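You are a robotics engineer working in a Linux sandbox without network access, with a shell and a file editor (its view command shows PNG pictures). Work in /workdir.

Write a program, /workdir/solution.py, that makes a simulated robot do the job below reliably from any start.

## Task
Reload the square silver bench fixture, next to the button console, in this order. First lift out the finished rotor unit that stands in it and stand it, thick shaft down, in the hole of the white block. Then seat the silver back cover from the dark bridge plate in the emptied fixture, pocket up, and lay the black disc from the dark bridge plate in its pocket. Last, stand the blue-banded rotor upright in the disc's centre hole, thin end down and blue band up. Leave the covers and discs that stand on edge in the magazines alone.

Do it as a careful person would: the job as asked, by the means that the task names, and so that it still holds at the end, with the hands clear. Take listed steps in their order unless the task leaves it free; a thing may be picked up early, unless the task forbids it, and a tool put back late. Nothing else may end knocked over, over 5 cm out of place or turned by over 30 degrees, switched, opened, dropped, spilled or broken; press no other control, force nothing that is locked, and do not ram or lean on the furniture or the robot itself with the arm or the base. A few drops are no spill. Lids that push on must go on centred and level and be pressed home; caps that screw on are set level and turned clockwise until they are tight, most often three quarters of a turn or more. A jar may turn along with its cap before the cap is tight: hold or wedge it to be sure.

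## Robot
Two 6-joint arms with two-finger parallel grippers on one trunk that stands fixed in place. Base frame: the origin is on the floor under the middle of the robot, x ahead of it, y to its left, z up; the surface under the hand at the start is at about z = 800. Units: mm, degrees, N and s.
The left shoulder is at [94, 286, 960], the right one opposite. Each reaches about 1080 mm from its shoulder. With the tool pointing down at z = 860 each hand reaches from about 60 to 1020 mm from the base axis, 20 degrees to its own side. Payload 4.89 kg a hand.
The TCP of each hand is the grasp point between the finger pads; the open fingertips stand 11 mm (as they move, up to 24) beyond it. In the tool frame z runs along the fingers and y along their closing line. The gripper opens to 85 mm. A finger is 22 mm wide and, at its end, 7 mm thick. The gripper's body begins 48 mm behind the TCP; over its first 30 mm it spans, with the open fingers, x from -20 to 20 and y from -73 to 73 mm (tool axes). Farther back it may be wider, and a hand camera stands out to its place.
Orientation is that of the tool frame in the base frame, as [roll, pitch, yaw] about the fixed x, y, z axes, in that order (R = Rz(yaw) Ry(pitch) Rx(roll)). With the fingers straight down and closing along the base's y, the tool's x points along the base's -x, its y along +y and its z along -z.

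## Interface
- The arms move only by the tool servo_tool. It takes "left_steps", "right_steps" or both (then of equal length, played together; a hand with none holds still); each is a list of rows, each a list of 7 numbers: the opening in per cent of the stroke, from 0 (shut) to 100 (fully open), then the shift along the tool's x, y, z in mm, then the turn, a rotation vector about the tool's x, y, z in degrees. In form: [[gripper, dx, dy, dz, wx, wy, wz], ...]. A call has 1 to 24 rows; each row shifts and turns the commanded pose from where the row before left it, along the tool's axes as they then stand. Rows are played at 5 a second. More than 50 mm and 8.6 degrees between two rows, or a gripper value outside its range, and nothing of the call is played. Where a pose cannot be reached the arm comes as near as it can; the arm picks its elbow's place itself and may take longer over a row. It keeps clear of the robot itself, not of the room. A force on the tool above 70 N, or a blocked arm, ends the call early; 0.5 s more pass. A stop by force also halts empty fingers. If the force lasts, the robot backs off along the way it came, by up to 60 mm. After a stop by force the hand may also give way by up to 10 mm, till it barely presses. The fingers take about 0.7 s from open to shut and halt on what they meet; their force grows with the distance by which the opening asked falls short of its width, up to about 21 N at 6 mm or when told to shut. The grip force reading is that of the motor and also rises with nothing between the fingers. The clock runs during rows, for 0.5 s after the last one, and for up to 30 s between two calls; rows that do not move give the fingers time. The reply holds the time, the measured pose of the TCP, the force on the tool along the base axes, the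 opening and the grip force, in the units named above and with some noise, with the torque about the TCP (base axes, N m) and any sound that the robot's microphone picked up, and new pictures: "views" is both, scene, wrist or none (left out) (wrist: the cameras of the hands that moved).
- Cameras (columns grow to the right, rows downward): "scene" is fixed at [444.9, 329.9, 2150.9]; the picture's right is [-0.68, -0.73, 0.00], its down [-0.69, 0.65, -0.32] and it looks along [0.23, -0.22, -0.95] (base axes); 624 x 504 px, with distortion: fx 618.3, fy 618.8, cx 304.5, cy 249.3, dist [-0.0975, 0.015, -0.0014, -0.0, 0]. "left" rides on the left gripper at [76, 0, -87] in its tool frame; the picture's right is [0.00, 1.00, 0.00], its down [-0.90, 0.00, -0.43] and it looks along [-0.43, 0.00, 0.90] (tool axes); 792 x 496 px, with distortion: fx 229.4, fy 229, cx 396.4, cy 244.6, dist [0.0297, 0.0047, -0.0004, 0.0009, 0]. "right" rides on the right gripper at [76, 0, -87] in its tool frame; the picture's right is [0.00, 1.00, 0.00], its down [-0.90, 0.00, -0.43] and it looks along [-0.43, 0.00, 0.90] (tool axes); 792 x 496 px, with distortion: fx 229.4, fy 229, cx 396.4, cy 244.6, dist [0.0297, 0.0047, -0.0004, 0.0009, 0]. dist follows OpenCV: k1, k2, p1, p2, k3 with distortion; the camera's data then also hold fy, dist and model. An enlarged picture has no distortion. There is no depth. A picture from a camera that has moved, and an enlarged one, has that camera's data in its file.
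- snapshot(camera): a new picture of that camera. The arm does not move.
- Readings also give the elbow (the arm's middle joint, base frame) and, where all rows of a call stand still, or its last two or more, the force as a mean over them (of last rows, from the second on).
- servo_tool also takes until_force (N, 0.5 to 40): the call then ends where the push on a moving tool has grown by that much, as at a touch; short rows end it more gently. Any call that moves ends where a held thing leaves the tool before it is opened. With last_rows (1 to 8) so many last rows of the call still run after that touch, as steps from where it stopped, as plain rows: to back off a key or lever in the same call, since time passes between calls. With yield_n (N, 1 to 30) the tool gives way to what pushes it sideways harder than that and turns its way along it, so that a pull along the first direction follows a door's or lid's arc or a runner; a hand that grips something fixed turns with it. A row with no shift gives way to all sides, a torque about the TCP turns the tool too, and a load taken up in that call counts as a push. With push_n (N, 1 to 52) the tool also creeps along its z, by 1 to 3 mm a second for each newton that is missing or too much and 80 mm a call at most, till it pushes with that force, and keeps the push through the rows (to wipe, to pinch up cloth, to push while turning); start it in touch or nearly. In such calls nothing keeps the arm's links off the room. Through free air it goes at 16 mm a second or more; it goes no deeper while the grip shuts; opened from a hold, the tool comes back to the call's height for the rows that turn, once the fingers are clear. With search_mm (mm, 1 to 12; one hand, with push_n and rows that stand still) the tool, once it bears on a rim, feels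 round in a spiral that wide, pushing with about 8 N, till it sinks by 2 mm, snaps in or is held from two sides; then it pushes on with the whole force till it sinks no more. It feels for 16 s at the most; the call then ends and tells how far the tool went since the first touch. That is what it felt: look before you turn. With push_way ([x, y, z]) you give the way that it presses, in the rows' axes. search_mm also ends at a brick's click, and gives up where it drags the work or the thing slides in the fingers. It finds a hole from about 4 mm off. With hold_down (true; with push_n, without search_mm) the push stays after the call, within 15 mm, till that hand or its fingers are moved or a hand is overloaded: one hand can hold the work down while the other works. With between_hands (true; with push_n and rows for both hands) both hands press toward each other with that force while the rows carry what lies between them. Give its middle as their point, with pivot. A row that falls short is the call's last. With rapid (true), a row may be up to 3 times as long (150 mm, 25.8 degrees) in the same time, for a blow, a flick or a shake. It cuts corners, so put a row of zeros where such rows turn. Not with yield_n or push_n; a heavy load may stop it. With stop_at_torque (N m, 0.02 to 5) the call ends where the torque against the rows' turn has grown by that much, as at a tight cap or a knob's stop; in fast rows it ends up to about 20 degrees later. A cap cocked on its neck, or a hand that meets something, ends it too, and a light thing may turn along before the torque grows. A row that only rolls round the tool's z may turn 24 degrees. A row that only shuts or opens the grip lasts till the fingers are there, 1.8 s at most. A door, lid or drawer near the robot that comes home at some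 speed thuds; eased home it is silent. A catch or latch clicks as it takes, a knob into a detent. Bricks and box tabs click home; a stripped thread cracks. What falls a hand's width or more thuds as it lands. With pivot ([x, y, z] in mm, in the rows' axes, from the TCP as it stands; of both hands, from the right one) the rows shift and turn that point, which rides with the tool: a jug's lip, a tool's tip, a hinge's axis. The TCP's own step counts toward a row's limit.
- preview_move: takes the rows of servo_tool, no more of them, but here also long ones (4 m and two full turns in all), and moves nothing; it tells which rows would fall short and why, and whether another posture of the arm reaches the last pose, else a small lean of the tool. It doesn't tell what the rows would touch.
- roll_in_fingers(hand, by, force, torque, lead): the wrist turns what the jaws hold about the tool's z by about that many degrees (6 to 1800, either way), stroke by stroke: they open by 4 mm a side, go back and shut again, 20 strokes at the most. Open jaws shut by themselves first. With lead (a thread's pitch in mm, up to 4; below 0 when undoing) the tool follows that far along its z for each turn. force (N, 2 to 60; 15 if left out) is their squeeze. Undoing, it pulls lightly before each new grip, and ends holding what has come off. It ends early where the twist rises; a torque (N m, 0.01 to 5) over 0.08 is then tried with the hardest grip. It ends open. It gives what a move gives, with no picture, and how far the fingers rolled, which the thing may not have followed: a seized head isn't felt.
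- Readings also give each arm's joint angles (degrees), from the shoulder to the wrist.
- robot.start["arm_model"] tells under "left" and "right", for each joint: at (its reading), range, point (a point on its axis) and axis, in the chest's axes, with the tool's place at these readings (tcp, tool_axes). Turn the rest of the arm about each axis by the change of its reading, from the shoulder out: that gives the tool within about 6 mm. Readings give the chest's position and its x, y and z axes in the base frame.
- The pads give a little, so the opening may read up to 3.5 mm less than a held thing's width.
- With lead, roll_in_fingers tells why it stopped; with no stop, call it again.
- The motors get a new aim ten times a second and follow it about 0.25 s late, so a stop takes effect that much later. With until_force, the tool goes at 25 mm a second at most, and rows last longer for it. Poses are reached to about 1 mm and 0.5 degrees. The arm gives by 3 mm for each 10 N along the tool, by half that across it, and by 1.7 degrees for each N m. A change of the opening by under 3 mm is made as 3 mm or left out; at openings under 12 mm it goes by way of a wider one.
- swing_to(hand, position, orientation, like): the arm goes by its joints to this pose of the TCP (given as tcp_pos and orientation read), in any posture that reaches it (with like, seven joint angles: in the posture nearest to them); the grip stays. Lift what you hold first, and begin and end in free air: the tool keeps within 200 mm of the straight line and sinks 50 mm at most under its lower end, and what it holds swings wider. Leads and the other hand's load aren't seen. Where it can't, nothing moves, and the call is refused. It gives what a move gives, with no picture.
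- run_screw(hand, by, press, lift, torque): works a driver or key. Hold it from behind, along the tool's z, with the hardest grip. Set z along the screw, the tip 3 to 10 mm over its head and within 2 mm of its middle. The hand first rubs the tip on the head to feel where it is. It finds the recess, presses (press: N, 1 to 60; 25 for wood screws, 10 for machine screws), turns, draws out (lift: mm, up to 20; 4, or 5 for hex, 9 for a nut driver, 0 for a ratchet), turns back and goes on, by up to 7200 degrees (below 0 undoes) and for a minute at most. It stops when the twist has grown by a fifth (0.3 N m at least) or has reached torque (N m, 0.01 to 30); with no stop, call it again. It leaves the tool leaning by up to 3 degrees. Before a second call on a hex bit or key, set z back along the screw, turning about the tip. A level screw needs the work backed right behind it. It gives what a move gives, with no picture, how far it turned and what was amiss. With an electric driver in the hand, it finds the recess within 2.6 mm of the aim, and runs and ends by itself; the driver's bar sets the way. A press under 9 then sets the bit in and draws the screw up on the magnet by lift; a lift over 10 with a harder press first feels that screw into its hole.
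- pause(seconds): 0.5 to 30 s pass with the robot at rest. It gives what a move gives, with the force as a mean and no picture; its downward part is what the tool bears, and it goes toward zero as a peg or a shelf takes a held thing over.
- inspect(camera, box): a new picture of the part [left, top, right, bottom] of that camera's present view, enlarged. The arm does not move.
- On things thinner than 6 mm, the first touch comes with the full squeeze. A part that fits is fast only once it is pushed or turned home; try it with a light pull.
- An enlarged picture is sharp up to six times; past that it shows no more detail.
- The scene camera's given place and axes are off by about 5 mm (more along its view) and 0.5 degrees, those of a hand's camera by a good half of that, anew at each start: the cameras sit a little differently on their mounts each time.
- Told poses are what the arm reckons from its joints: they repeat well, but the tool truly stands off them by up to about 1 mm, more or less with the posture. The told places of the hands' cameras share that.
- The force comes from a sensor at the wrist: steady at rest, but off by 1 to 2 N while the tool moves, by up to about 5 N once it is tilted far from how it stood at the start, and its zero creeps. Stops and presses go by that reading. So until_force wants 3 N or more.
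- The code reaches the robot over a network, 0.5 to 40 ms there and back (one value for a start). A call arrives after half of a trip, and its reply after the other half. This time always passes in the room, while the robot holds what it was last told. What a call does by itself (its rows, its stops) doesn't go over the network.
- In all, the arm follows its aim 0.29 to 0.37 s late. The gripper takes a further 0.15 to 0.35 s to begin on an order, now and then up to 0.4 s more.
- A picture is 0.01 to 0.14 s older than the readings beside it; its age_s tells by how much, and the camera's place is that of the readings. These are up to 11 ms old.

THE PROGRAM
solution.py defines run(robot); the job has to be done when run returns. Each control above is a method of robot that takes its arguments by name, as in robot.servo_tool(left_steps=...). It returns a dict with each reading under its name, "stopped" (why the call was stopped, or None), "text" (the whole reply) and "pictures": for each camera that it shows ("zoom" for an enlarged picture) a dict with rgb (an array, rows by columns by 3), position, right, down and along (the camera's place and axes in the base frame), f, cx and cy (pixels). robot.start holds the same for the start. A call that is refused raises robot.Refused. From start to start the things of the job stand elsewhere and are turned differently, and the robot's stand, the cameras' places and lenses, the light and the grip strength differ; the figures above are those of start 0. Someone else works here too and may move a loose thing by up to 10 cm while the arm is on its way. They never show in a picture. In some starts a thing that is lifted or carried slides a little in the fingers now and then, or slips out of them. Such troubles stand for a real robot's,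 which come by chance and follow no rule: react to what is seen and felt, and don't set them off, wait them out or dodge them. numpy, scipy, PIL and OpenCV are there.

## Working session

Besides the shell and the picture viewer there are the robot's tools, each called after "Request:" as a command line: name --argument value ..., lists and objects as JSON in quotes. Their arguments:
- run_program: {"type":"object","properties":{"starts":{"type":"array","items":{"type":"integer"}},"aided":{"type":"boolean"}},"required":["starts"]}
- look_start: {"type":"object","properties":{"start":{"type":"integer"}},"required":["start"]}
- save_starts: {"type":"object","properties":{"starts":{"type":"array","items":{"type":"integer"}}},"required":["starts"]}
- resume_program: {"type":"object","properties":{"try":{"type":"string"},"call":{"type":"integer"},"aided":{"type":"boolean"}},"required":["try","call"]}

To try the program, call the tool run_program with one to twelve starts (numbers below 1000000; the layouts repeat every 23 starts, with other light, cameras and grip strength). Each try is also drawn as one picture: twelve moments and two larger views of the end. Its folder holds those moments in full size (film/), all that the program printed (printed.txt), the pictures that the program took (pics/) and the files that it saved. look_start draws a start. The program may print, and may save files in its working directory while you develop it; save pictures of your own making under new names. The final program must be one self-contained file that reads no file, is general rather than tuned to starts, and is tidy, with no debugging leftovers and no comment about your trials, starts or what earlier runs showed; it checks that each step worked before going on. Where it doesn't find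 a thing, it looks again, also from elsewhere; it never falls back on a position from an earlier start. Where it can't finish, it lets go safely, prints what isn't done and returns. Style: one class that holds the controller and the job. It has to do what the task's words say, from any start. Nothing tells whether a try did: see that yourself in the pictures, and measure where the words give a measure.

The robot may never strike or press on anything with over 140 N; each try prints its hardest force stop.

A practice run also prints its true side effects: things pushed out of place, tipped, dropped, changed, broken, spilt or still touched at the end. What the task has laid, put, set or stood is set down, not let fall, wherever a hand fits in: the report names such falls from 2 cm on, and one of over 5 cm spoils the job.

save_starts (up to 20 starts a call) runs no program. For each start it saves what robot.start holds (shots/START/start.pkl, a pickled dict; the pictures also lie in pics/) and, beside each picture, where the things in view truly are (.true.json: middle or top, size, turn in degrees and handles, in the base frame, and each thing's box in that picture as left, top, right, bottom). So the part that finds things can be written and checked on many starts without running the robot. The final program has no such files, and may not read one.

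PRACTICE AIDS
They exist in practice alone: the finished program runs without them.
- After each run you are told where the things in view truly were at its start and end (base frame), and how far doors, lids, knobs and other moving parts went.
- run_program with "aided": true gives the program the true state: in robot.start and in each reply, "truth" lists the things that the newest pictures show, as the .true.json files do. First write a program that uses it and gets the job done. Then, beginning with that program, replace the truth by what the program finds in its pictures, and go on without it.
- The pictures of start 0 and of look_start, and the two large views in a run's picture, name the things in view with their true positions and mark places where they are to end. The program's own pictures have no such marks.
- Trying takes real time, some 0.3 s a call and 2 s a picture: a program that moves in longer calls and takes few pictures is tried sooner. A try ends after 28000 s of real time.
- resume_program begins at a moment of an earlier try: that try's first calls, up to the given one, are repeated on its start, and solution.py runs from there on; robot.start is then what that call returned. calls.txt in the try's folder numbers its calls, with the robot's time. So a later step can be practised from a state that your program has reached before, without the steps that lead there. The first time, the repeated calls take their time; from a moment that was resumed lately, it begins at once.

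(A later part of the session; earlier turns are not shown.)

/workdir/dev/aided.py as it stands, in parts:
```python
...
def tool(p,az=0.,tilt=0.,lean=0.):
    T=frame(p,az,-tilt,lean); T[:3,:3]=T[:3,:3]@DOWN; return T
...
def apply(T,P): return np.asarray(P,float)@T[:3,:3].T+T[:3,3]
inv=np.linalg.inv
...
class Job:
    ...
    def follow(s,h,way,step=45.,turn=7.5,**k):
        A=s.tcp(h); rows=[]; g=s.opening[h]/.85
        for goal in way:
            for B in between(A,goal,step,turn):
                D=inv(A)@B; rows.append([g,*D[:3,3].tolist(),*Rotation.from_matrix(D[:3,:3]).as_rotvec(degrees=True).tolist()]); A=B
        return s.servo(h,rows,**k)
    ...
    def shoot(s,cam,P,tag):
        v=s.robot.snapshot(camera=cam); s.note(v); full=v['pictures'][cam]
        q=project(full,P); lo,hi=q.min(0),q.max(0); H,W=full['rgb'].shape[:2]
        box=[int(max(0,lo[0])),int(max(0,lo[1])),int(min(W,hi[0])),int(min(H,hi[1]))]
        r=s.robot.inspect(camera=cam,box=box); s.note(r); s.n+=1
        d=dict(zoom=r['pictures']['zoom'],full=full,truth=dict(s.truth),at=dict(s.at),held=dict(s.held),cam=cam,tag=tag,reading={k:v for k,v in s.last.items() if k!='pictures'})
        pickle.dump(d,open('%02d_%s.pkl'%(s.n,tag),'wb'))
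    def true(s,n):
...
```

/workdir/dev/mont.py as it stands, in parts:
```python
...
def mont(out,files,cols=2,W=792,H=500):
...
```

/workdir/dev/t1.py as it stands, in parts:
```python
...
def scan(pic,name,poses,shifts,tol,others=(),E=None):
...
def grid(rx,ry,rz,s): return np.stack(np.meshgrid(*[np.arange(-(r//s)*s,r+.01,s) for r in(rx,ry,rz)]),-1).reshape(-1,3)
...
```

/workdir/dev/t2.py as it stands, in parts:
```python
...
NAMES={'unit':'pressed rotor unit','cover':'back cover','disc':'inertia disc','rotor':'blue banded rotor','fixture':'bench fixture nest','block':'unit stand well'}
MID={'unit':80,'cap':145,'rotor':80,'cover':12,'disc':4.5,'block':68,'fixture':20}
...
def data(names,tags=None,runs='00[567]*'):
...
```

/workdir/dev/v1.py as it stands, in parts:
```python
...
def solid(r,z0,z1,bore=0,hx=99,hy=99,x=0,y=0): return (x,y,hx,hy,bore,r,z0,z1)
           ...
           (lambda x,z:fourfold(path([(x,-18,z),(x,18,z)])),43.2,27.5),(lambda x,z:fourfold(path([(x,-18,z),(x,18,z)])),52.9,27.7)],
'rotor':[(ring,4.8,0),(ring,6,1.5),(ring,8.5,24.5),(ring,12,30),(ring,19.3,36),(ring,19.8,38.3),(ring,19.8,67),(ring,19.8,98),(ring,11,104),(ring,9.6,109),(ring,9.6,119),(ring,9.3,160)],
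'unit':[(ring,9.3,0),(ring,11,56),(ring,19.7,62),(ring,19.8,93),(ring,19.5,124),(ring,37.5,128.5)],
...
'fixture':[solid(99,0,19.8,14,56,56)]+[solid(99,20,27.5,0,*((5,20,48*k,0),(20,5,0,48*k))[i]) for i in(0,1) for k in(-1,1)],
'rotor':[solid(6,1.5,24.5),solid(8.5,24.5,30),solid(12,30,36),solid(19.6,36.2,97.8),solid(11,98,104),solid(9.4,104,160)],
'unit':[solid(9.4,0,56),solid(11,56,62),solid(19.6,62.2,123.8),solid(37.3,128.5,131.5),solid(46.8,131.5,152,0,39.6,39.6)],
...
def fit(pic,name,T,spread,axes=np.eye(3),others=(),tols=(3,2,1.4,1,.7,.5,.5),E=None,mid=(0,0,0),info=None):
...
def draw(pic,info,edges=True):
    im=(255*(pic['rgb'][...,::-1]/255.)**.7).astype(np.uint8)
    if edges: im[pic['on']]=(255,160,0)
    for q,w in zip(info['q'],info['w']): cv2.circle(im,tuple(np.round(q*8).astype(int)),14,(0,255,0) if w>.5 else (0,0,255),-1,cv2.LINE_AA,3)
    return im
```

View /workdir/pics/m.png

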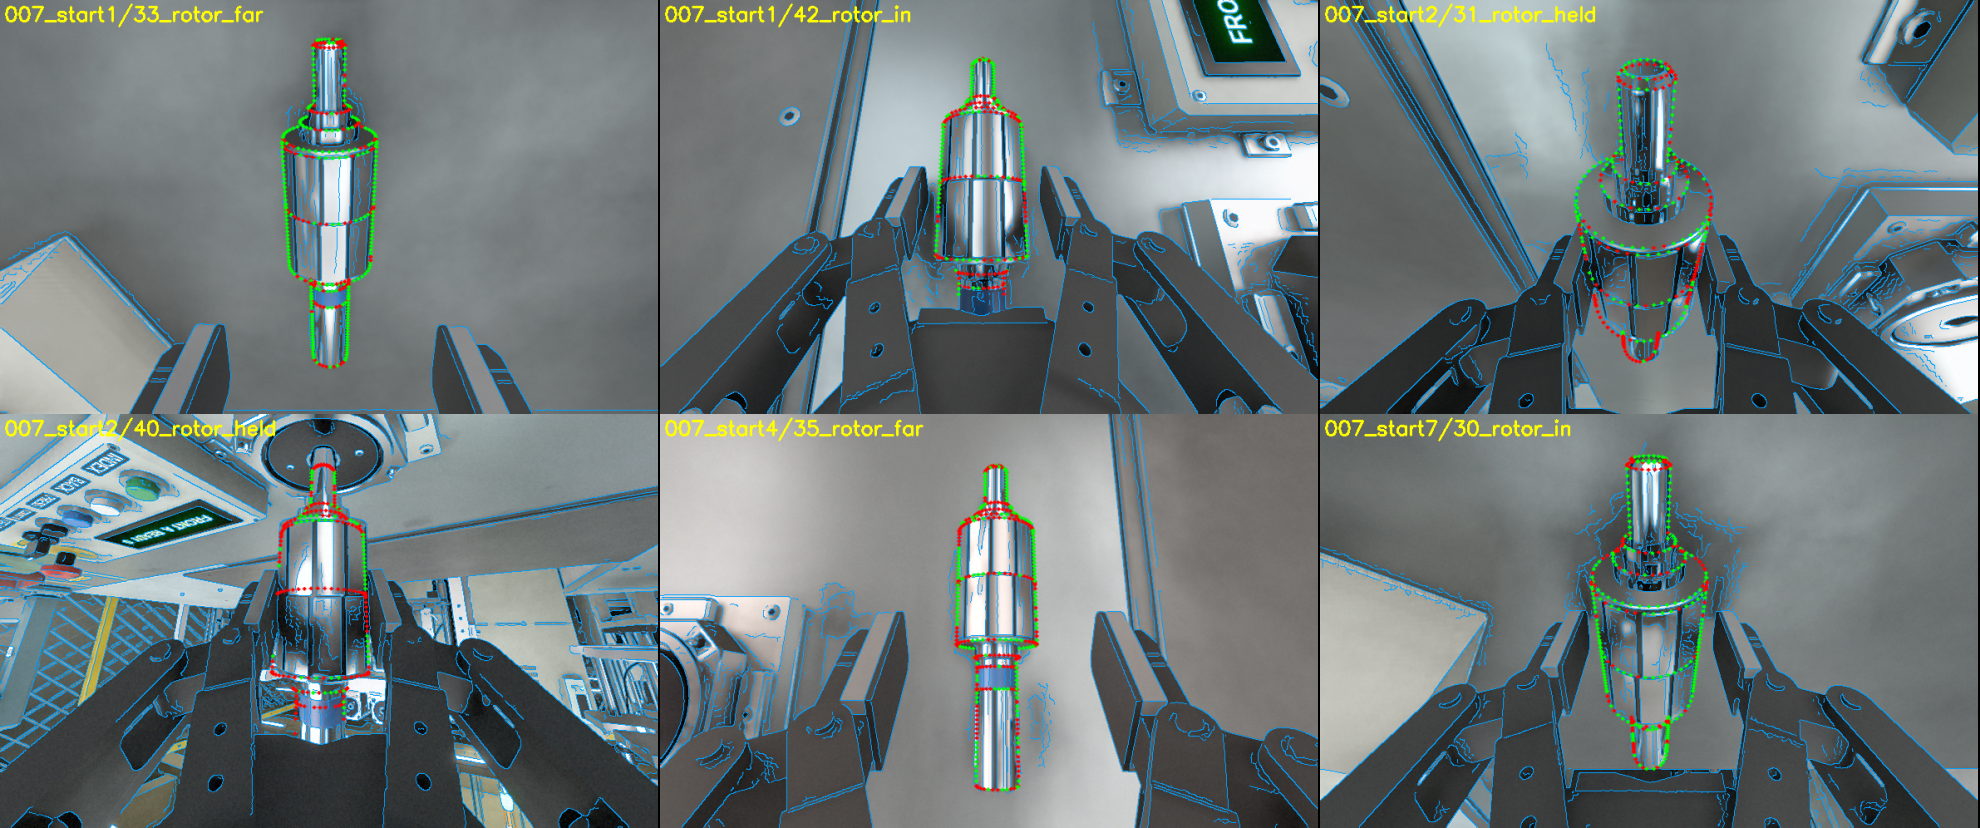

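```bash
cd /workdir/dev; python3 - <<'E'
s=open('v1.py').read()
s=s.replace("(ring,4.8,0),(ring,6,1.5),(ring,8.5,24.5),(ring,12,30),(ring,19.3,36),(ring,19.8,38.3),(ring,19.8,67),(ring,19.8,98),(ring,11,104),(ring,9.6,109),(ring,9.6,119),(ring,9.3,160)","(ring,4.5,0),(ring,6.1,1.8),(ring,8.4,24),(ring,12,30),(ring,19.3,36),(ring,19.7,38.3),(ring,19.8,67),(ring,19.6,98),(ring,10.9,104.2),(ring,9.5,108.4),(ring,9.5,118.4),(ring,9.4,159.7)").replace("solid(6,1.5,24.5),solid(8.5,24.5,30)","solid(4.5,0,2),solid(6,1.8,24),solid(8.4,24,30)")
open('v1.py','w').write(s)
E
cat > t6.py <<'E'
from t2 import *
import time
def about(c,axis,deg):
    M=np.eye(4); M[:3,:3]=Rotation.from_rotvec(np.asarray(axis)*deg,degrees=True).as_matrix(); M[:3,3]=c-M[:3,:3]@c; return M
ims=[]
for f,n,k,d,pic,T,X,others in data(sys.argv[1].split(','),['held']):
    T0=X@d['held'][d['cam']][1]; mid=(0,0,MID[n]); c=apply(X,(0,0,5)); t=time.time()
    C=scan(pic,n,[about(c,X[:3,1],a)@T0 for a in range(-24,25,3)],grid(14,0,14,1)@X[:3,:3].T,.8,others)
    R=[]
    for s,T1 in C[:4]:
        info={}; T1,sc=fit(pic,n,T1,(4,1.5,4,1.5,6,1.5),X[:3,:3],others=others,tols=(1.4,1,.7,.7,.5,.5,.5),mid=apply(inv(T1),c),info=info); R.append((sc,T1,info))
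    sc,T1,info=max(R,key=lambda r:r[0]); tr=d['truth'][NAMES[n]]
    print(f.ljust(26),np.array([r[0] for r in R]),'err',apply(T1,mid)-apply(T,mid),'tilt %.1f true %d'%(np.degrees(np.arccos(T1[2,2])),tr['tilt']),'axis',np.degrees(T1[:2,2]),'tips',np.array([np.linalg.norm(r[1][:3,3]-T1[:3,3]) for r in R]),'%.1fs'%(time.time()-t))
    im=draw(pic,info); cv2.putText(im,f,(5,25),0,.8,(0,255,255),2)
    if tr['tilt']<45: ims.append(im)
mont('/workdir/pics/m.png',ims[:6],3,660,414)
E
python3 t6.py cover,disc,unit; python3 t6.py rotor
```

```text
005_start0/09_unit_held    [0.66 0.66 0.64 0.61] err [-3.07 -1.04  2.03] tilt 3.4 true 2 axis [-3.34 -0.59] tips [0.   2.04 2.94 5.68] 0.4s
005_start0/11_unit_held    [0.66 0.63 0.52 0.61] err [-2.6  -0.2   1.71] tilt 3.2 true 2 axis [-3.12 -0.5 ] tips [0.   1.96 3.64 5.89] 0.4s
005_start0/19_cover_held   [0.82 0.67 0.78 0.45] err [-0.06 -0.09 -0.11] tilt 0.3 true 0 axis [-0.1  -0.29] tips [ 0.    0.54  0.08 15.07] 0.4s
005_start0/21_cover_held   [0.81 0.64 0.8  0.45] err [0.56 0.16 0.29] tilt 0.4 true 0 axis [0.01 0.4 ] tips [ 0.    0.54  0.03 20.42] 0.4s
005_start0/26_disc_held    [0.85 0.85 0.85 0.85] err [ 0.04  0.3  -0.23] tilt 0.7 true 0 axis [0.72 0.07] tips [0.12 0.   0.2  0.05] 0.2s
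005_start0/28_disc_held    [0.76 0.76 0.76 0.76] err [-0.09  0.15  0.33] tilt 0.7 true 0 axis [ 0.59 -0.27] tips [0.   0.07 0.31 0.46] 0.2s
006_start0/09_unit_held    [0.65 0.61 0.62 0.61] err [-3.35 -1.07  2.26] tilt 4.6 true 3 axis [-4.47 -0.84] tips [0.   2.38 3.66 3.11] 0.3s
006_start0/11_unit_held    [0.64 0.68 0.6  0.57] err [-1.58 -0.73  0.76] tilt 3.0 true 3 axis [-2.92 -0.76] tips [2.01 0.   5.32 3.14] 0.3s
006_start0/17_cover_held   [0.14 0.14 0.18 0.12] err [-458.87 -118.15   46.  ] tilt 9.7 true 0 axis [9.64 0.01] tips [10.16  9.02  0.   10.71] 0.3s
006_start0/19_cover_held   [0.08 0.06 0.06 0.02] err [-443.71 -116.56   24.73] tilt 0.5 true 0 axis [ 0.03 -0.55] tips [ 0.   37.46 31.55 35.13] 0.3s
007_start1/09_unit_held    [0.6  0.59 0.56 0.51] err [ 1.96 -1.49 -2.83] tilt 0.5 true 1 axis [-0.35 -0.32] tips [0.   2.87 4.86 6.93] 0.3s
007_start1/11_unit_held    [0.57 0.47 0.51 0.47] err [-3.99 -0.5   2.26] tilt 3.3 true 2 axis [-3.24 -0.45] tips [ 0.   13.28 29.24 23.65] 0.3s
007_start1/22_cover_held   [0.75 0.79 0.75 0.78] err [-0.34  0.93  0.34] tilt 4.6 true 5 axis [-4.62  0.15] tips [0.48 0.   0.57 0.05] 0.4s
007_start1/24_cover_held   [0.79 0.79 0.75 0.48] err [-0.62  0.27  0.01] tilt 4.7 true 5 axis [-4.72  0.14] tips [0.07 0.   0.46 9.77] 0.4s
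007_start1/29_disc_held    [0.83 0.83 0.83 0.83] err [-0.17  0.47 -0.86] tilt 0.2 true 0 axis [-0.17  0.16] tips [0.   0.25 0.09 0.29] 0.2s
007_start1/31_disc_held    [0.8 0.8 0.8 0.8] err [-0.5   1.21 -0.76] tilt 0.1 true 0 axis [0.04 0.11] tips [0.24 0.38 0.   0.52] 0.2s
007_start2/09_unit_held    [0.63 0.65 0.59 0.55] err [-1.6  -0.67  0.82] tilt 0.9 true 0 axis [-0.75 -0.46] tips [1.63 0.   4.51 9.31] 0.3s
007_start2/11_unit_held    [0.65 0.65 0.58 0.56] err [-0.99 -0.39  1.03] tilt 1.1 true 0 axis [-0.99 -0.52] tips [0.35 0.   4.72 9.51] 0.3s
007_start2/17_cover_held   [0.81 0.75 0.81 0.75] err [-1.53 -0.09 -0.58] tilt 0.8 true 0 axis [0.78 0.24] tips [0.   0.38 0.07 0.48] 0.4s
007_start2/19_cover_held   [0.8  0.8  0.73 0.52] err [-1.03 -0.29 -1.23] tilt 0.6 true 0 axis [ 0.59 -0.2 ] tips [0.   0.04 0.35 1.02] 0.4s
007_start2/24_disc_held    [0.85 0.85 0.85 0.85] err [-1.15 -0.09 -0.94] tilt 1.1 true 0 axis [ 1.03 -0.42] tips [0.12 0.04 0.21 0.  ] 0.2s
007_start2/26_disc_held    [0.76 0.74 0.75 0.74] err [-0.78  0.68 -1.38] tilt 0.9 true 0 axis [0.84 0.22] tips [0.   0.62 0.39 1.01] 0.2s
007_start4/09_unit_held    [0.57 0.6  0.59 0.56] err [ 0.92  0.38 -1.6 ] tilt 0.5 true 0 axis [0.42 0.27] tips [2.95 0.   6.42 6.09] 0.3s
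007_start4/11_unit_held    [0.59 0.6  0.57 0.61] err [ 3.81  0.82 -3.7 ] tilt 1.5 true 0 axis [ 1.49 -0.23] tips [4.98 2.82 8.14 0.  ] 0.3s
007_start4/17_cover_held   [0.82 0.68 0.82 0.64] err [ 0.7  -0.1  -0.29] tilt 0.3 true 0 axis [0.23 0.14] tips [0.   0.46 0.02 0.49] 0.4s
007_start4/19_cover_held   [0.81 0.81 0.8  0.59] err [ 0.5 -0.   0.1] tilt 0.3 true 0 axis [-0.   -0.29] tips [0.   0.   0.07 0.72] 0.4s
007_start4/24_disc_held    [0.86 0.86 0.86 0.86] err [-0.66  0.04 -0.2 ] tilt 0.8 true 0 axis [ 0.76 -0.17] tips [0.2  0.   0.09 0.24] 0.2s
007_start4/26_disc_held    [0.75 0.75 0.75 0.73] err [-0.18 -0.62 -0.28] tilt 0.9 true 0 axis [ 0.88 -0.07] tips [0.15 0.   0.28 0.16] 0.2s
007_start7/09_unit_held    [0.67 0.67 0.61 0.58] err [-1.48 -0.28  1.44] tilt 1.1 true 0 axis [-1.02 -0.3 ] tips [0.42 0.   4.35 9.04] 0.3s
007_start7/11_unit_held    [0.64 0.62 0.59 0.6 ] err [-2.13 -0.37  2.18] tilt 1.5 true 0 axis [-1.53  0.11] tips [0.   2.84 5.58 9.56] 0.3s
007_start7/17_cover_held   [0.8  0.68 0.8  0.45] err [ 0.46 -0.55  0.63] tilt 0.4 true 0 axis [ 0.21 -0.3 ] tips [ 0.    0.14  0.01 14.48] 0.4s
007_start7/19_cover_held   [0.78 0.66 0.78 0.5 ] err [ 0.91 -0.47  0.47] tilt 0.5 true 0 axis [ 0.31 -0.34] tips [0.01 0.59 0.   1.72] 0.4s
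007_start7/24_disc_held    [0.84 0.84 0.84 0.84] err [ 0.37 -0.37 -0.47] tilt 0.6 true 0 axis [ 0.61 -0.14] tips [0.   0.08 0.17 0.11] 0.2s
007_start7/26_disc_held    [0.74 0.74 0.74 0.73] err [ 0.64  0.19 -0.35] tilt 0.8 true 0 axis [ 0.78 -0.16] tips [0.   0.47 0.04 0.72] 0.2s
007_start1/36_rotor_held   [0.61 0.6  0.62 0.46] err [ 0.38 -0.89 -0.31] tilt 89.9 true 90 axis [ 0.51 57.29] tips [0.05 1.43 0.   2.54] 0.4s
007_start1/37_rotor_held   [0.6  0.53 0.6  0.42] err [ 0.58 -1.52 -0.13] tilt 90.0 true 90 axis [ 0.37 57.29] tips [0.09 1.47 0.   1.8 ] 0.4s
007_start1/43_rotor_held   [0.54 0.56 0.52 0.52] err [-0.84  1.36 -0.39] tilt 0.9 true 0 axis [-0.69  0.53] tips [0.07 0.   0.66 0.68] 0.4s
007_start1/45_rotor_held   [0.54 0.56 0.48 0.53] err [-0.29  1.1  -0.44] tilt 1.1 true 0 axis [-0.82  0.74] tips [0.29 0.   4.13 0.67] 0.4s
007_start2/31_rotor_held   [0.67 0.64 0.67 0.59] err [ 0.07 -0.95 -0.49] tilt 90.3 true 90 axis [ 0.19 57.29] tips [0.02 0.68 0.   1.86] 0.3s
007_start2/32_rotor_held   [0.68 0.65 0.68 0.54] err [ 0.17 -0.21 -0.39] tilt 90.0 true 90 axis [ 0.17 57.3 ] tips [0.   0.82 0.15 0.9 ] 0.3s
007_start2/38_rotor_held   [0.57 0.57 0.57 0.49] err [-0.36 -0.25 -1.6 ] tilt 13.0 true 12 axis [11.23 -6.35] tips [0.   0.03 0.08 1.17] 0.4s
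007_start2/40_rotor_held   [0.58 0.58 0.57 0.39] err [-0.64 -0.24 -1.52] tilt 13.0 true 12 axis [11.2  -6.29] tips [0.02 0.   1.03 6.36] 0.4s
007_start4/31_rotor_held   [0.64 0.63 0.64 0.51] err [-0.18 -0.54 -0.25] tilt 90.0 true 90 axis [ -0.15 -57.3 ] tips [0.16 0.59 0.   1.67] 0.3s
007_start4/32_rotor_held   [0.63 0.63 0.63 0.42] err [ 0.29 -0.35  0.43] tilt 90.2 true 90 axis [ -0.38 -57.29] tips [0.   0.68 0.39 4.06] 0.3s
007_start4/38_rotor_held   [0.53 0.42 0.53 0.42] err [-0.68 -0.47 -0.76] tilt 2.7 true 3 axis [ 2.44 -1.05] tips [0.07 2.06 0.   2.05] 0.4s
007_start4/40_rotor_held   [0.52 0.52 0.51 0.52] err [-0.82 -0.15  0.36] tilt 1.8 true 3 axis [ 1.57 -0.96] tips [0.39 0.24 1.14 0.  ] 0.4s
007_start7/31_rotor_held   [0.64 0.61 0.63 0.61] err [-0.22 -1.35  0.45] tilt 90.1 true 90 axis [ 0.18 57.3 ] tips [0.   0.65 0.12 0.52] 0.4s
007_start7/32_rotor_held   [0.66 0.66 0.66 0.66] err [ 0.12 -0.51  0.19] tilt 90.0 true 90 axis [ 0.74 57.29] tips [0.   0.09 0.12 0.23] 0.4s
007_start7/38_rotor_held   [0.5  0.44 0.5  0.44] err [ 0.2   0.64 -0.4 ] tilt 0.9 true 0 axis [-0.68  0.66] tips [0.02 2.41 0.   2.7 ] 0.4s
007_start7/40_rotor_held   [0.48 0.45 0.44 0.36] err [ 1.17 -0.65 -0.08] tilt 0.5 true 0 axis [-0.32 -0.39] tips [0.   2.74 0.89 2.51] 0.4s
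```

```bash
cd /workdir; cat dev/aided.py > solution.py; cat >> solution.py <<'E'
def run(robot):
    s=Job(robot)
    for n in('fixture','unit','cover','disc','rotor'):
        try: s.at[n]=s.true(n)
        except Exception: pass
    for h in SIDE: s.follow(h,[tool((430,470*SIDE[h],1090))])
    F=s.at['fixture']
    def box(x0,x1,y0,y1,z=(800,900)): return np.array([(x,y,k) for x in(x0,x1) for y in(y0,y1) for k in z])
    s.shoot('scene',box(350,850,-250,450,(800,960)),'near')
    s.shoot('scene',apply(F,box(240,560,-515,305,(6,74))),'plate')
    s.shoot('scene',apply(F,box(-80,80,-80,80,(0,160))),'sunit')
E
```

```text
(no output)
```

Request:
run_program --starts '[8,9,10,11,12,13,14,15,16,17,18,19]' --aided true

```text
start 8: the program ran to its end; ended at 4 s after 8 calls; force stops 0; side effects: none; picture: runs/009_start8/film.png
truly, at the start (base frame, mm): pressed rotor unit middle [550.0, 125.0, 884.0], turned -90.0 degrees; back cover middle [1055.0, 240.0, 818.0], turned -53.0 degrees; bench fixture nest top [550.0, 125.0, 820.0], turned -90.0 degrees; inertia disc middle [893.0, 85.0, 810.0], turned -25.0 degrees; back cover pocket top [1055.0, 240.0, 819.0], turned -65.0 degrees; blue banded rotor middle [950.0, -70.0, 826.0], turned -90.0 degrees; inertia disc bore top [893.0, 85.0, 791.0], turned -37.0 degrees; back cover of the pressed unit middle [550.0, 125.0, 947.0], turned to 0.0 degrees (shut 0.0, open 360.0); counter reset button middle [522.0, -150.0, 839.0], slid to -0.0 (shut 0.0, open 4.0); press button middle [522.0, -100.0, 839.0], slid to -0.0 (shut 0.0, open 4.0); press power switch middle [526.0, -200.0, 844.0], turned to 90.0 degrees (shut 0.0, open 90.0); red emergency stop middle [565.0, -255.0, 858.0],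 slid to 0.0 (shut 0.0, open 8.0); back button middle [522.0, -50.0, 839.0], slid to -0.0 (shut 0.0, open 4.0); index button middle [522.0, 0.0, 839.0], slid to -0.0 (shut 0.0, open 4.0); green rack middle [545.0, -440.0, 811.0], turned -90.0 degrees
truly, at the end (base frame, mm): pressed rotor unit middle [550.0, 125.0, 884.0], turned -90.0 degrees; back cover middle [1055.0, 240.0, 818.0], turned -53.0 degrees; bench fixture nest top [550.0, 125.0, 820.0], turned -90.0 degrees; inertia disc middle [893.0, 85.0, 810.0], turned -25.0 degrees; back cover pocket top [1055.0, 240.0, 819.0], turned -65.0 degrees; blue banded rotor middle [950.0, -70.0, 826.0], turned -90.0 degrees; inertia disc bore top [893.0, 85.0, 791.0], turned -37.0 degrees; green rack middle [545.0, -440.0, 811.0], turned -90.0 degrees; red emergency stop middle [565.0, -255.0, 858.0], slid to 0.0 (shut 0.0, open 8.0); red reject tray middle [560.0, -660.0, 815.0], turned -90.0 degrees; press power switch middle [526.0, -200.0, 844.0], turned to 90.0 degrees (shut 0.0, open 90.0); grey rag middle [340.0, -711.0, 801.0], its own corners [[238.0, -636.0, 801.0], [239.0, -640.0, 803.0], [440.0, -640.0, 802.0], [439.0, -639.0, 801.0]], 52% lying open; back cover of the pressed unit middle [550.0, 125.0, 947.0], turned to 0.0 degrees (shut 0.0, open 360.0); counter reset button middle [522.0, -150.0, 839.0], slid to -0.0 (shut 0.0, open 4.0)
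truly, parts that move: back cover of the pressed unit turns from 0 (shut) to 360 (open) degrees: 0 at the start, 0 to 0 on the way, 0 at the end; counter reset button slides from 0 (shut) to 4 (open) mm: -0 at the start, -0 to -0 on the way, -0 at the end; press button slides from 0 (shut) to 4 (open) mm: -0 at the start, -0 to -0 on the way, -0 at the end; press power switch turns from 0 (shut) to 90 (open) degrees: 90 at the start, 90 to 90 on the way, 90 at the end; red emergency stop slides from 0 (shut) to 8 (open) mm: 0 at the start, 0 to 0 on the way, 0 at the end; back button slides from 0 (shut) to 4 (open) mm: -0 at the start, -0 to -0 on the way, -0 at the end; index button slides from 0 (shut) to 4 (open) mm: -0 at the start, -0 to -0 on the way, -0 at the end

start 9: the program ran to its end; ended at 4 s after 8 calls; force stops 0; side effects: none; picture: runs/009_start9/film.png
truly, at the start (base frame, mm): pressed rotor unit middle [600.0, 75.0, 884.0], turned -90.0 degrees; unit stand well top [927.0, -294.0, 812.0], turned 111.0 degrees; back cover middle [1020.0, 56.0, 818.0], turned -108.0 degrees; bench fixture nest top [600.0, 75.0, 820.0], turned -90.0 degrees; inertia disc middle [873.0, 243.0, 810.0], turned 108.0 degrees; back cover pocket top [1020.0, 56.0, 819.0], turned -120.0 degrees; blue banded rotor middle [1000.0, -120.0, 826.0], turned -90.0 degrees; inertia disc bore top [873.0, 243.0, 791.0], turned 96.0 degrees; red emergency stop middle [615.0, -305.0, 858.0], slid to 0.0 (shut 0.0, open 8.0); back cover of the pressed unit middle [600.0, 75.0, 947.0], turned to 0.0 degrees (shut 0.0, open 360.0); press power switch middle [576.0, -250.0, 844.0], turned to 90.0 degrees (shut 0.0, open 90.0); counter reset button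 middle [572.0, -200.0, 839.0], slid to -0.0 (shut 0.0, open 4.0); press button middle [572.0, -150.0, 839.0], slid to -0.0 (shut 0.0, open 4.0); back button middle [572.0, -100.0, 839.0], slid to -0.0 (shut 0.0, open 4.0); index button middle [572.0, -50.0, 839.0], slid to -0.0 (shut 0.0, open 4.0); green rack middle [595.0, -490.0, 811.0], turned -90.0 degrees
truly, at the end (base frame, mm): pressed rotor unit middle [600.0, 75.0, 884.0], turned -90.0 degrees; unit stand well top [927.0, -294.0, 812.0], turned 111.0 degrees; back cover middle [1020.0, 56.0, 818.0], turned -108.0 degrees; bench fixture nest top [600.0, 75.0, 820.0], turned -90.0 degrees; inertia disc middle [873.0, 243.0, 810.0], turned 108.0 degrees; back cover pocket top [1020.0, 56.0, 819.0], turned -120.0 degrees; blue banded rotor middle [1000.0, -120.0, 826.0], turned -90.0 degrees; inertia disc bore top [873.0, 243.0, 791.0], turned 96.0 degrees; green rack middle [595.0, -490.0, 811.0], turned -90.0 degrees; red emergency stop middle [615.0, -305.0, 858.0], slid to 0.0 (shut 0.0, open 8.0); press power switch middle [576.0, -250.0, 844.0], turned to 90.0 degrees (shut 0.0, open 90.0); counter reset button middle [572.0, -200.0, 839.0], slid to -0.0 (shut 0.0, open 4.0); grey rag middle [390.0, -761.0, 801.0], its own corners [[288.0, -686.0, 801.0], [289.0, -690.0, 803.0], [490.0, -690.0, 802.0], [489.0, -689.0, 801.0]], 52% lying open; red reject tray middle [610.0, -710.0, 815.0], turned -90.0 degrees; press button middle [572.0, -150.0, 839.0], slid to -0.0 (shut 0.0, open 4.0)
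truly, parts that move: red emergency stop slides from 0 (shut) to 8 (open) mm: 0 at the start, 0 to 0 on the way, 0 at the end; back cover of the pressed unit turns from 0 (shut) to 360 (open) degrees: 0 at the start, 0 to 0 on the way, 0 at the end; press power switch turns from 0 (shut) to 90 (open) degrees: 90 at the start, 90 to 90 on the way, 90 at the end; counter reset button slides from 0 (shut) to 4 (open) mm: -0 at the start, -0 to -0 on the way, -0 at the end; press button slides from 0 (shut) to 4 (open) mm: -0 at the start, -0 to -0 on the way, -0 at the end; back button slides from 0 (shut) to 4 (open) mm: -0 at the start, -0 to -0 on the way, -0 at the end; index button slides from 0 (shut) to 4 (open) mm: -0 at the start, -0 to -0 on the way, -0 at the end

start 10: the program ran to its end; ended at 4 s after 8 calls; force stops 0; side effects: none; picture: runs/009_start10/film.png
truly, at the start (base frame, mm): pressed rotor unit middle [550.0, 125.0, 884.0], turned -90.0 degrees; unit stand well top [954.0, -241.0, 812.0], turned 98.0 degrees; back cover middle [845.0, 105.0, 818.0], turned 20.0 degrees; bench fixture nest top [550.0, 125.0, 820.0], turned -90.0 degrees; inertia disc middle [858.0, 285.0, 810.0], turned 42.0 degrees; back cover pocket top [845.0, 105.0, 819.0], turned 8.0 degrees; blue banded rotor middle [950.0, -70.0, 826.0], turned -90.0 degrees; inertia disc bore top [858.0, 285.0, 791.0], turned 30.0 degrees; red emergency stop middle [565.0, -255.0, 858.0], slid to 0.0 (shut 0.0, open 8.0); press power switch middle [526.0, -200.0, 844.0], turned to 90.0 degrees (shut 0.0, open 90.0); counter reset button middle [522.0, -150.0, 839.0], slid to -0.0 (shut 0.0, open 4.0); back cover of the pressed unit middle [550.0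, 125.0, 947.0], turned to 0.0 degrees (shut 0.0, open 360.0); press button middle [522.0, -100.0, 839.0], slid to -0.0 (shut 0.0, open 4.0); back button middle [522.0, -50.0, 839.0], slid to -0.0 (shut 0.0, open 4.0); index button middle [522.0, 0.0, 839.0], slid to -0.0 (shut 0.0, open 4.0); green rack middle [545.0, -440.0, 811.0], turned -90.0 degrees
truly, at the end (base frame, mm): pressed rotor unit middle [550.0, 125.0, 884.0], turned -90.0 degrees; unit stand well top [954.0, -241.0, 812.0], turned 98.0 degrees; back cover middle [845.0, 105.0, 818.0], turned 20.0 degrees; bench fixture nest top [550.0, 125.0, 820.0], turned -90.0 degrees; inertia disc middle [858.0, 285.0, 810.0], turned 42.0 degrees; back cover pocket top [845.0, 105.0, 819.0], turned 8.0 degrees; blue banded rotor middle [950.0, -70.0, 826.0], turned -90.0 degrees; inertia disc bore top [858.0, 285.0, 791.0], turned 30.0 degrees; green rack middle [545.0, -440.0, 811.0], turned -90.0 degrees; red emergency stop middle [565.0, -255.0, 858.0], slid to 0.0 (shut 0.0, open 8.0); red reject tray middle [560.0, -660.0, 815.0], turned -90.0 degrees; press power switch middle [526.0, -200.0, 844.0], turned to 90.0 degrees (shut 0.0, open 90.0); grey rag middle [340.0, -711.0, 801.0], its own corners [[238.0, -636.0, 801.0], [239.0, -640.0, 803.0], [440.0, -640.0, 802.0], [439.0, -639.0, 801.0]], 52% lying open; back cover of the pressed unit middle [550.0, 125.0, 947.0], turned to 0.0 degrees (shut 0.0, open 360.0); counter reset button middle [522.0, -150.0, 839.0], slid to -0.0 (shut 0.0, open 4.0)
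truly, parts that move: red emergency stop slides from 0 (shut) to 8 (open) mm: 0 at the start, 0 to 0 on the way, 0 at the end; press power switch turns from 0 (shut) to 90 (open) degrees: 90 at the start, 90 to 90 on the way, 90 at the end; counter reset button slides from 0 (shut) to 4 (open) mm: -0 at the start, -0 to -0 on the way, -0 at the end; back cover of the pressed unit turns from 0 (shut) to 360 (open) degrees: 0 at the start, 0 to 0 on the way, 0 at the end; press button slides from 0 (shut) to 4 (open) mm: -0 at the start, -0 to -0 on the way, -0 at the end; back button slides from 0 (shut) to 4 (open) mm: -0 at the start, -0 to -0 on the way, -0 at the end; index button slides from 0 (shut) to 4 (open) mm: -0 at the start, -0 to -0 on the way, -0 at the end

start 11: the program ran to its end; ended at 5 s after 8 calls; force stops 0; side effects: none; picture: runs/009_start11/film.png
truly, at the start (base frame, mm): pressed rotor unit middle [600.0, 125.0, 884.0], turned -90.0 degrees; unit stand well top [1048.0, -221.0, 812.0], turned -71.0 degrees; back cover middle [980.0, 82.0, 818.0], turned 131.0 degrees; bench fixture nest top [600.0, 125.0, 820.0], turned -90.0 degrees; inertia disc middle [881.0, 242.0, 810.0], turned 133.0 degrees; back cover pocket top [980.0, 82.0, 819.0], turned 119.0 degrees; blue banded rotor middle [1000.0, -70.0, 826.0], turned -90.0 degrees; inertia disc bore top [881.0, 242.0, 791.0], turned 121.0 degrees; counter reset button middle [572.0, -150.0, 839.0], slid to -0.0 (shut 0.0, open 4.0); press button middle [572.0, -100.0, 839.0], slid to -0.0 (shut 0.0, open 4.0); press power switch middle [576.0, -200.0, 844.0], turned to 90.0 degrees (shut 0.0, open 90.0); back cover of the pressed unit middle [600.0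, 125.0, 947.0], turned to 0.0 degrees (shut 0.0, open 360.0); back button middle [572.0, -50.0, 839.0], slid to -0.0 (shut 0.0, open 4.0); red emergency stop middle [615.0, -255.0, 858.0], slid to 0.0 (shut 0.0, open 8.0); index button middle [572.0, 0.0, 839.0], slid to -0.0 (shut 0.0, open 4.0); green rack middle [595.0, -440.0, 811.0], turned -90.0 degrees
truly, at the end (base frame, mm): pressed rotor unit middle [600.0, 125.0, 884.0], turned -90.0 degrees; unit stand well top [1048.0, -221.0, 812.0], turned -71.0 degrees; back cover middle [980.0, 82.0, 818.0], turned 131.0 degrees; bench fixture nest top [600.0, 125.0, 820.0], turned -90.0 degrees; inertia disc middle [881.0, 242.0, 810.0], turned 133.0 degrees; back cover pocket top [980.0, 82.0, 819.0], turned 119.0 degrees; blue banded rotor middle [1000.0, -70.0, 826.0], turned -90.0 degrees; inertia disc bore top [881.0, 242.0, 791.0], turned 121.0 degrees; green rack middle [595.0, -440.0, 811.0], turned -90.0 degrees; red emergency stop middle [615.0, -255.0, 858.0], slid to 0.0 (shut 0.0, open 8.0); grey rag middle [390.0, -711.0, 801.0], its own corners [[288.0, -636.0, 801.0], [289.0, -640.0, 803.0], [490.0, -640.0, 802.0], [489.0, -639.0, 801.0]], 52% lying open; red reject tray middle [610.0, -660.0, 815.0], turned -90.0 degrees; press power switch middle [576.0, -200.0, 844.0], turned to 90.0 degrees (shut 0.0, open 90.0); back cover of the pressed unit middle [600.0, 125.0, 947.0], turned to 0.0 degrees (shut 0.0, open 360.0); counter reset button middle [572.0, -150.0, 839.0], slid to -0.0 (shut 0.0, open 4.0)
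truly, parts that move: counter reset button slides from 0 (shut) to 4 (open) mm: -0 at the start, -0 to -0 on the way, -0 at the end; press button slides from 0 (shut) to 4 (open) mm: -0 at the start, -0 to -0 on the way, -0 at the end; press power switch turns from 0 (shut) to 90 (open) degrees: 90 at the start, 90 to 90 on the way, 90 at the end; back cover of the pressed unit turns from 0 (shut) to 360 (open) degrees: 0 at the start, 0 to 0 on the way, 0 at the end; back button slides from 0 (shut) to 4 (open) mm: -0 at the start, -0 to -0 on the way, -0 at the end; red emergency stop slides from 0 (shut) to 8 (open) mm: 0 at the start, 0 to 0 on the way, 0 at the end; index button slides from 0 (shut) to 4 (open) mm: -0 at the start, -0 to -0 on the way, -0 at the end

start 12: the program ran to its end; ended at 4 s after 8 calls; force stops 0; side effects: none; picture: runs/009_start12/film.png
truly, at the start (base frame, mm): pressed rotor unit middle [600.0, 125.0, 884.0], turned -90.0 degrees; unit stand well top [1038.0, -203.0, 812.0], turned 125.0 degrees; back cover middle [1072.0, 287.0, 818.0], turned 99.0 degrees; bench fixture nest top [600.0, 125.0, 820.0], turned -90.0 degrees; inertia disc middle [1036.0, 384.0, 810.0], turned -177.0 degrees; back cover pocket top [1072.0, 287.0, 819.0], turned 87.0 degrees; blue banded rotor middle [1000.0, -70.0, 826.0], turned -90.0 degrees; inertia disc bore top [1036.0, 384.0, 791.0], turned 171.0 degrees; red emergency stop middle [615.0, -255.0, 858.0], slid to 0.0 (shut 0.0, open 8.0); press power switch middle [576.0, -200.0, 844.0], turned to 90.0 degrees (shut 0.0, open 90.0); counter reset button middle [572.0, -150.0, 839.0], slid to -0.0 (shut 0.0, open 4.0); press button middle [572.0, -100.0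, 839.0], slid to -0.0 (shut 0.0, open 4.0); back button middle [572.0, -50.0, 839.0], slid to -0.0 (shut 0.0, open 4.0); index button middle [572.0, 0.0, 839.0], slid to -0.0 (shut 0.0, open 4.0); back cover of the pressed unit middle [600.0, 125.0, 947.0], turned to 0.0 degrees (shut 0.0, open 360.0); green rack middle [595.0, -440.0, 811.0], turned -90.0 degrees
truly, at the end (base frame, mm): pressed rotor unit middle [600.0, 125.0, 884.0], turned -90.0 degrees; unit stand well top [1038.0, -203.0, 812.0], turned 125.0 degrees; back cover middle [1072.0, 287.0, 818.0], turned 99.0 degrees; bench fixture nest top [600.0, 125.0, 820.0], turned -90.0 degrees; inertia disc middle [1036.0, 384.0, 810.0], turned -177.0 degrees; back cover pocket top [1072.0, 287.0, 819.0], turned 87.0 degrees; blue banded rotor middle [1000.0, -70.0, 826.0], turned -90.0 degrees; inertia disc bore top [1036.0, 384.0, 791.0], turned 171.0 degrees; green rack middle [595.0, -440.0, 811.0], turned -90.0 degrees; red emergency stop middle [615.0, -255.0, 858.0], slid to 0.0 (shut 0.0, open 8.0); grey rag middle [390.0, -711.0, 801.0], its own corners [[288.0, -636.0, 801.0], [289.0, -640.0, 803.0], [490.0, -640.0, 802.0], [489.0, -639.0, 801.0]], 52% lying open; red reject tray middle [610.0, -660.0, 815.0], turned -90.0 degrees; press power switch middle [576.0, -200.0, 844.0], turned to 90.0 degrees (shut 0.0, open 90.0); back cover of the pressed unit middle [600.0, 125.0, 947.0], turned to 0.0 degrees (shut 0.0, open 360.0); counter reset button middle [572.0, -150.0, 839.0], slid to -0.0 (shut 0.0, open 4.0)
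truly, parts that move: red emergency stop slides from 0 (shut) to 8 (open) mm: 0 at the start, 0 to 0 on the way, 0 at the end; press power switch turns from 0 (shut) to 90 (open) degrees: 90 at the start, 90 to 90 on the way, 90 at the end; counter reset button slides from 0 (shut) to 4 (open) mm: -0 at the start, -0 to -0 on the way, -0 at the end; press button slides from 0 (shut) to 4 (open) mm: -0 at the start, -0 to -0 on the way, -0 at the end; back button slides from 0 (shut) to 4 (open) mm: -0 at the start, -0 to -0 on the way, -0 at the end; index button slides from 0 (shut) to 4 (open) mm: -0 at the start, -0 to -0 on the way, -0 at the end; back cover of the pressed unit turns from 0 (shut) to 360 (open) degrees: 0 at the start, 0 to 0 on the way, 0 at the end

start 13: the program ran to its end; ended at 4 s after 8 calls; force stops 0; side effects: none; picture: runs/009_start13/film.png
truly, at the start (base frame, mm): pressed rotor unit middle [550.0, 25.0, 884.0], turned -90.0 degrees; back cover middle [1050.0, 128.0, 818.0], turned -82.0 degrees; bench fixture nest top [550.0, 25.0, 820.0], turned -90.0 degrees; inertia disc middle [1050.0, 261.0, 810.0], turned 161.0 degrees; back cover pocket top [1050.0, 128.0, 819.0], turned -94.0 degrees; blue banded rotor middle [950.0, -170.0, 826.0], turned -90.0 degrees; inertia disc bore top [1050.0, 261.0, 791.0], turned 149.0 degrees; back cover of the pressed unit middle [550.0, 25.0, 947.0], turned to 0.0 degrees (shut 0.0, open 360.0); counter reset button middle [522.0, -250.0, 839.0], slid to -0.0 (shut 0.0, open 4.0); press button middle [522.0, -200.0, 839.0], slid to -0.0 (shut 0.0, open 4.0); press power switch middle [526.0, -300.0, 844.0], turned to 90.0 degrees (shut 0.0, open 90.0);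 back button middle [522.0, -150.0, 839.0], slid to -0.0 (shut 0.0, open 4.0); red emergency stop middle [565.0, -355.0, 858.0], slid to 0.0 (shut 0.0, open 8.0); index button middle [522.0, -100.0, 839.0], slid to -0.0 (shut 0.0, open 4.0); green rack middle [545.0, -540.0, 811.0], turned -90.0 degrees
truly, at the end (base frame, mm): pressed rotor unit middle [550.0, 25.0, 884.0], turned -90.0 degrees; back cover middle [1050.0, 128.0, 818.0], turned -82.0 degrees; bench fixture nest top [550.0, 25.0, 820.0], turned -90.0 degrees; inertia disc middle [1050.0, 261.0, 810.0], turned 161.0 degrees; back cover pocket top [1050.0, 128.0, 819.0], turned -94.0 degrees; blue banded rotor middle [950.0, -170.0, 826.0], turned -90.0 degrees; inertia disc bore top [1050.0, 261.0, 791.0], turned 149.0 degrees; red emergency stop middle [565.0, -355.0, 858.0], slid to 0.0 (shut 0.0, open 8.0); green rack middle [545.0, -540.0, 811.0], turned -90.0 degrees; press power switch middle [526.0, -300.0, 844.0], turned to 90.0 degrees (shut 0.0, open 90.0); counter reset button middle [522.0, -250.0, 839.0], slid to -0.0 (shut 0.0, open 4.0); press button middle [522.0, -200.0, 839.0], slid to -0.0 (shut 0.0, open 4.0); back button middle [522.0, -150.0, 839.0], slid to -0.0 (shut 0.0, open 4.0); rotor middle [553.0, 810.0, 884.0], turned -16.0 degrees; red reject tray middle [560.0, -760.0, 815.0], turned -90.0 degrees; rotor middle [628.0, 810.0, 884.0], turned 95.0 degrees
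truly, parts that move: back cover of the pressed unit turns from 0 (shut) to 360 (open) degrees: 0 at the start, 0 to 0 on the way, 0 at the end; counter reset button slides from 0 (shut) to 4 (open) mm: -0 at the start, -0 to -0 on the way, -0 at the end; press button slides from 0 (shut) to 4 (open) mm: -0 at the start, -0 to -0 on the way, -0 at the end; press power switch turns from 0 (shut) to 90 (open) degrees: 90 at the start, 90 to 90 on the way, 90 at the end; back button slides from 0 (shut) to 4 (open) mm: -0 at the start, -0 to -0 on the way, -0 at the end; red emergency stop slides from 0 (shut) to 8 (open) mm: 0 at the start, 0 to 0 on the way, 0 at the end; index button slides from 0 (shut) to 4 (open) mm: -0 at the start, -0 to -0 on the way, -0 at the end

start 14: the program ran to its end; ended at 4 s after 8 calls; force stops 0; side effects: none; picture: runs/009_start14/film.png
truly, at the start (base frame, mm): pressed rotor unit middle [550.0, 125.0, 884.0], turned -90.0 degrees; unit stand well top [920.0, -303.0, 812.0], turned 51.0 degrees; back cover middle [1031.0, 122.0, 818.0], turned 114.0 degrees; bench fixture nest top [550.0, 125.0, 820.0], turned -90.0 degrees; inertia disc middle [931.0, 324.0, 810.0], turned 157.0 degrees; back cover pocket top [1031.0, 122.0, 819.0], turned 102.0 degrees; blue banded rotor middle [950.0, -70.0, 826.0], turned -90.0 degrees; inertia disc bore top [931.0, 324.0, 791.0], turned 145.0 degrees; red emergency stop middle [565.0, -255.0, 858.0], slid to 0.0 (shut 0.0, open 8.0); counter reset button middle [522.0, -150.0, 839.0], slid to -0.0 (shut 0.0, open 4.0); press power switch middle [526.0, -200.0, 844.0], turned to 90.0 degrees (shut 0.0, open 90.0); press button middle [522.0, -100.0, 839.0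], slid to -0.0 (shut 0.0, open 4.0); back button middle [522.0, -50.0, 839.0], slid to -0.0 (shut 0.0, open 4.0); index button middle [522.0, 0.0, 839.0], slid to -0.0 (shut 0.0, open 4.0); back cover of the pressed unit middle [550.0, 125.0, 947.0], turned to 0.0 degrees (shut 0.0, open 360.0); green rack middle [545.0, -440.0, 811.0], turned -90.0 degrees
truly, at the end (base frame, mm): pressed rotor unit middle [550.0, 125.0, 884.0], turned -90.0 degrees; unit stand well top [920.0, -303.0, 812.0], turned 51.0 degrees; back cover middle [1031.0, 122.0, 818.0], turned 114.0 degrees; bench fixture nest top [550.0, 125.0, 820.0], turned -90.0 degrees; inertia disc middle [931.0, 324.0, 810.0], turned 157.0 degrees; back cover pocket top [1031.0, 122.0, 819.0], turned 102.0 degrees; blue banded rotor middle [950.0, -70.0, 826.0], turned -90.0 degrees; inertia disc bore top [931.0, 324.0, 791.0], turned 145.0 degrees; green rack middle [545.0, -440.0, 811.0], turned -90.0 degrees; red emergency stop middle [565.0, -255.0, 858.0], slid to 0.0 (shut 0.0, open 8.0); red reject tray middle [560.0, -660.0, 815.0], turned -90.0 degrees; press power switch middle [526.0, -200.0, 844.0], turned to 90.0 degrees (shut 0.0, open 90.0); grey rag middle [340.0, -711.0, 801.0], its own corners [[238.0, -636.0, 801.0], [239.0, -640.0, 803.0], [440.0, -640.0, 802.0], [439.0, -639.0, 801.0]], 52% lying open; back cover of the pressed unit middle [550.0, 125.0, 947.0], turned to 0.0 degrees (shut 0.0, open 360.0); counter reset button middle [522.0, -150.0, 839.0], slid to -0.0 (shut 0.0, open 4.0)
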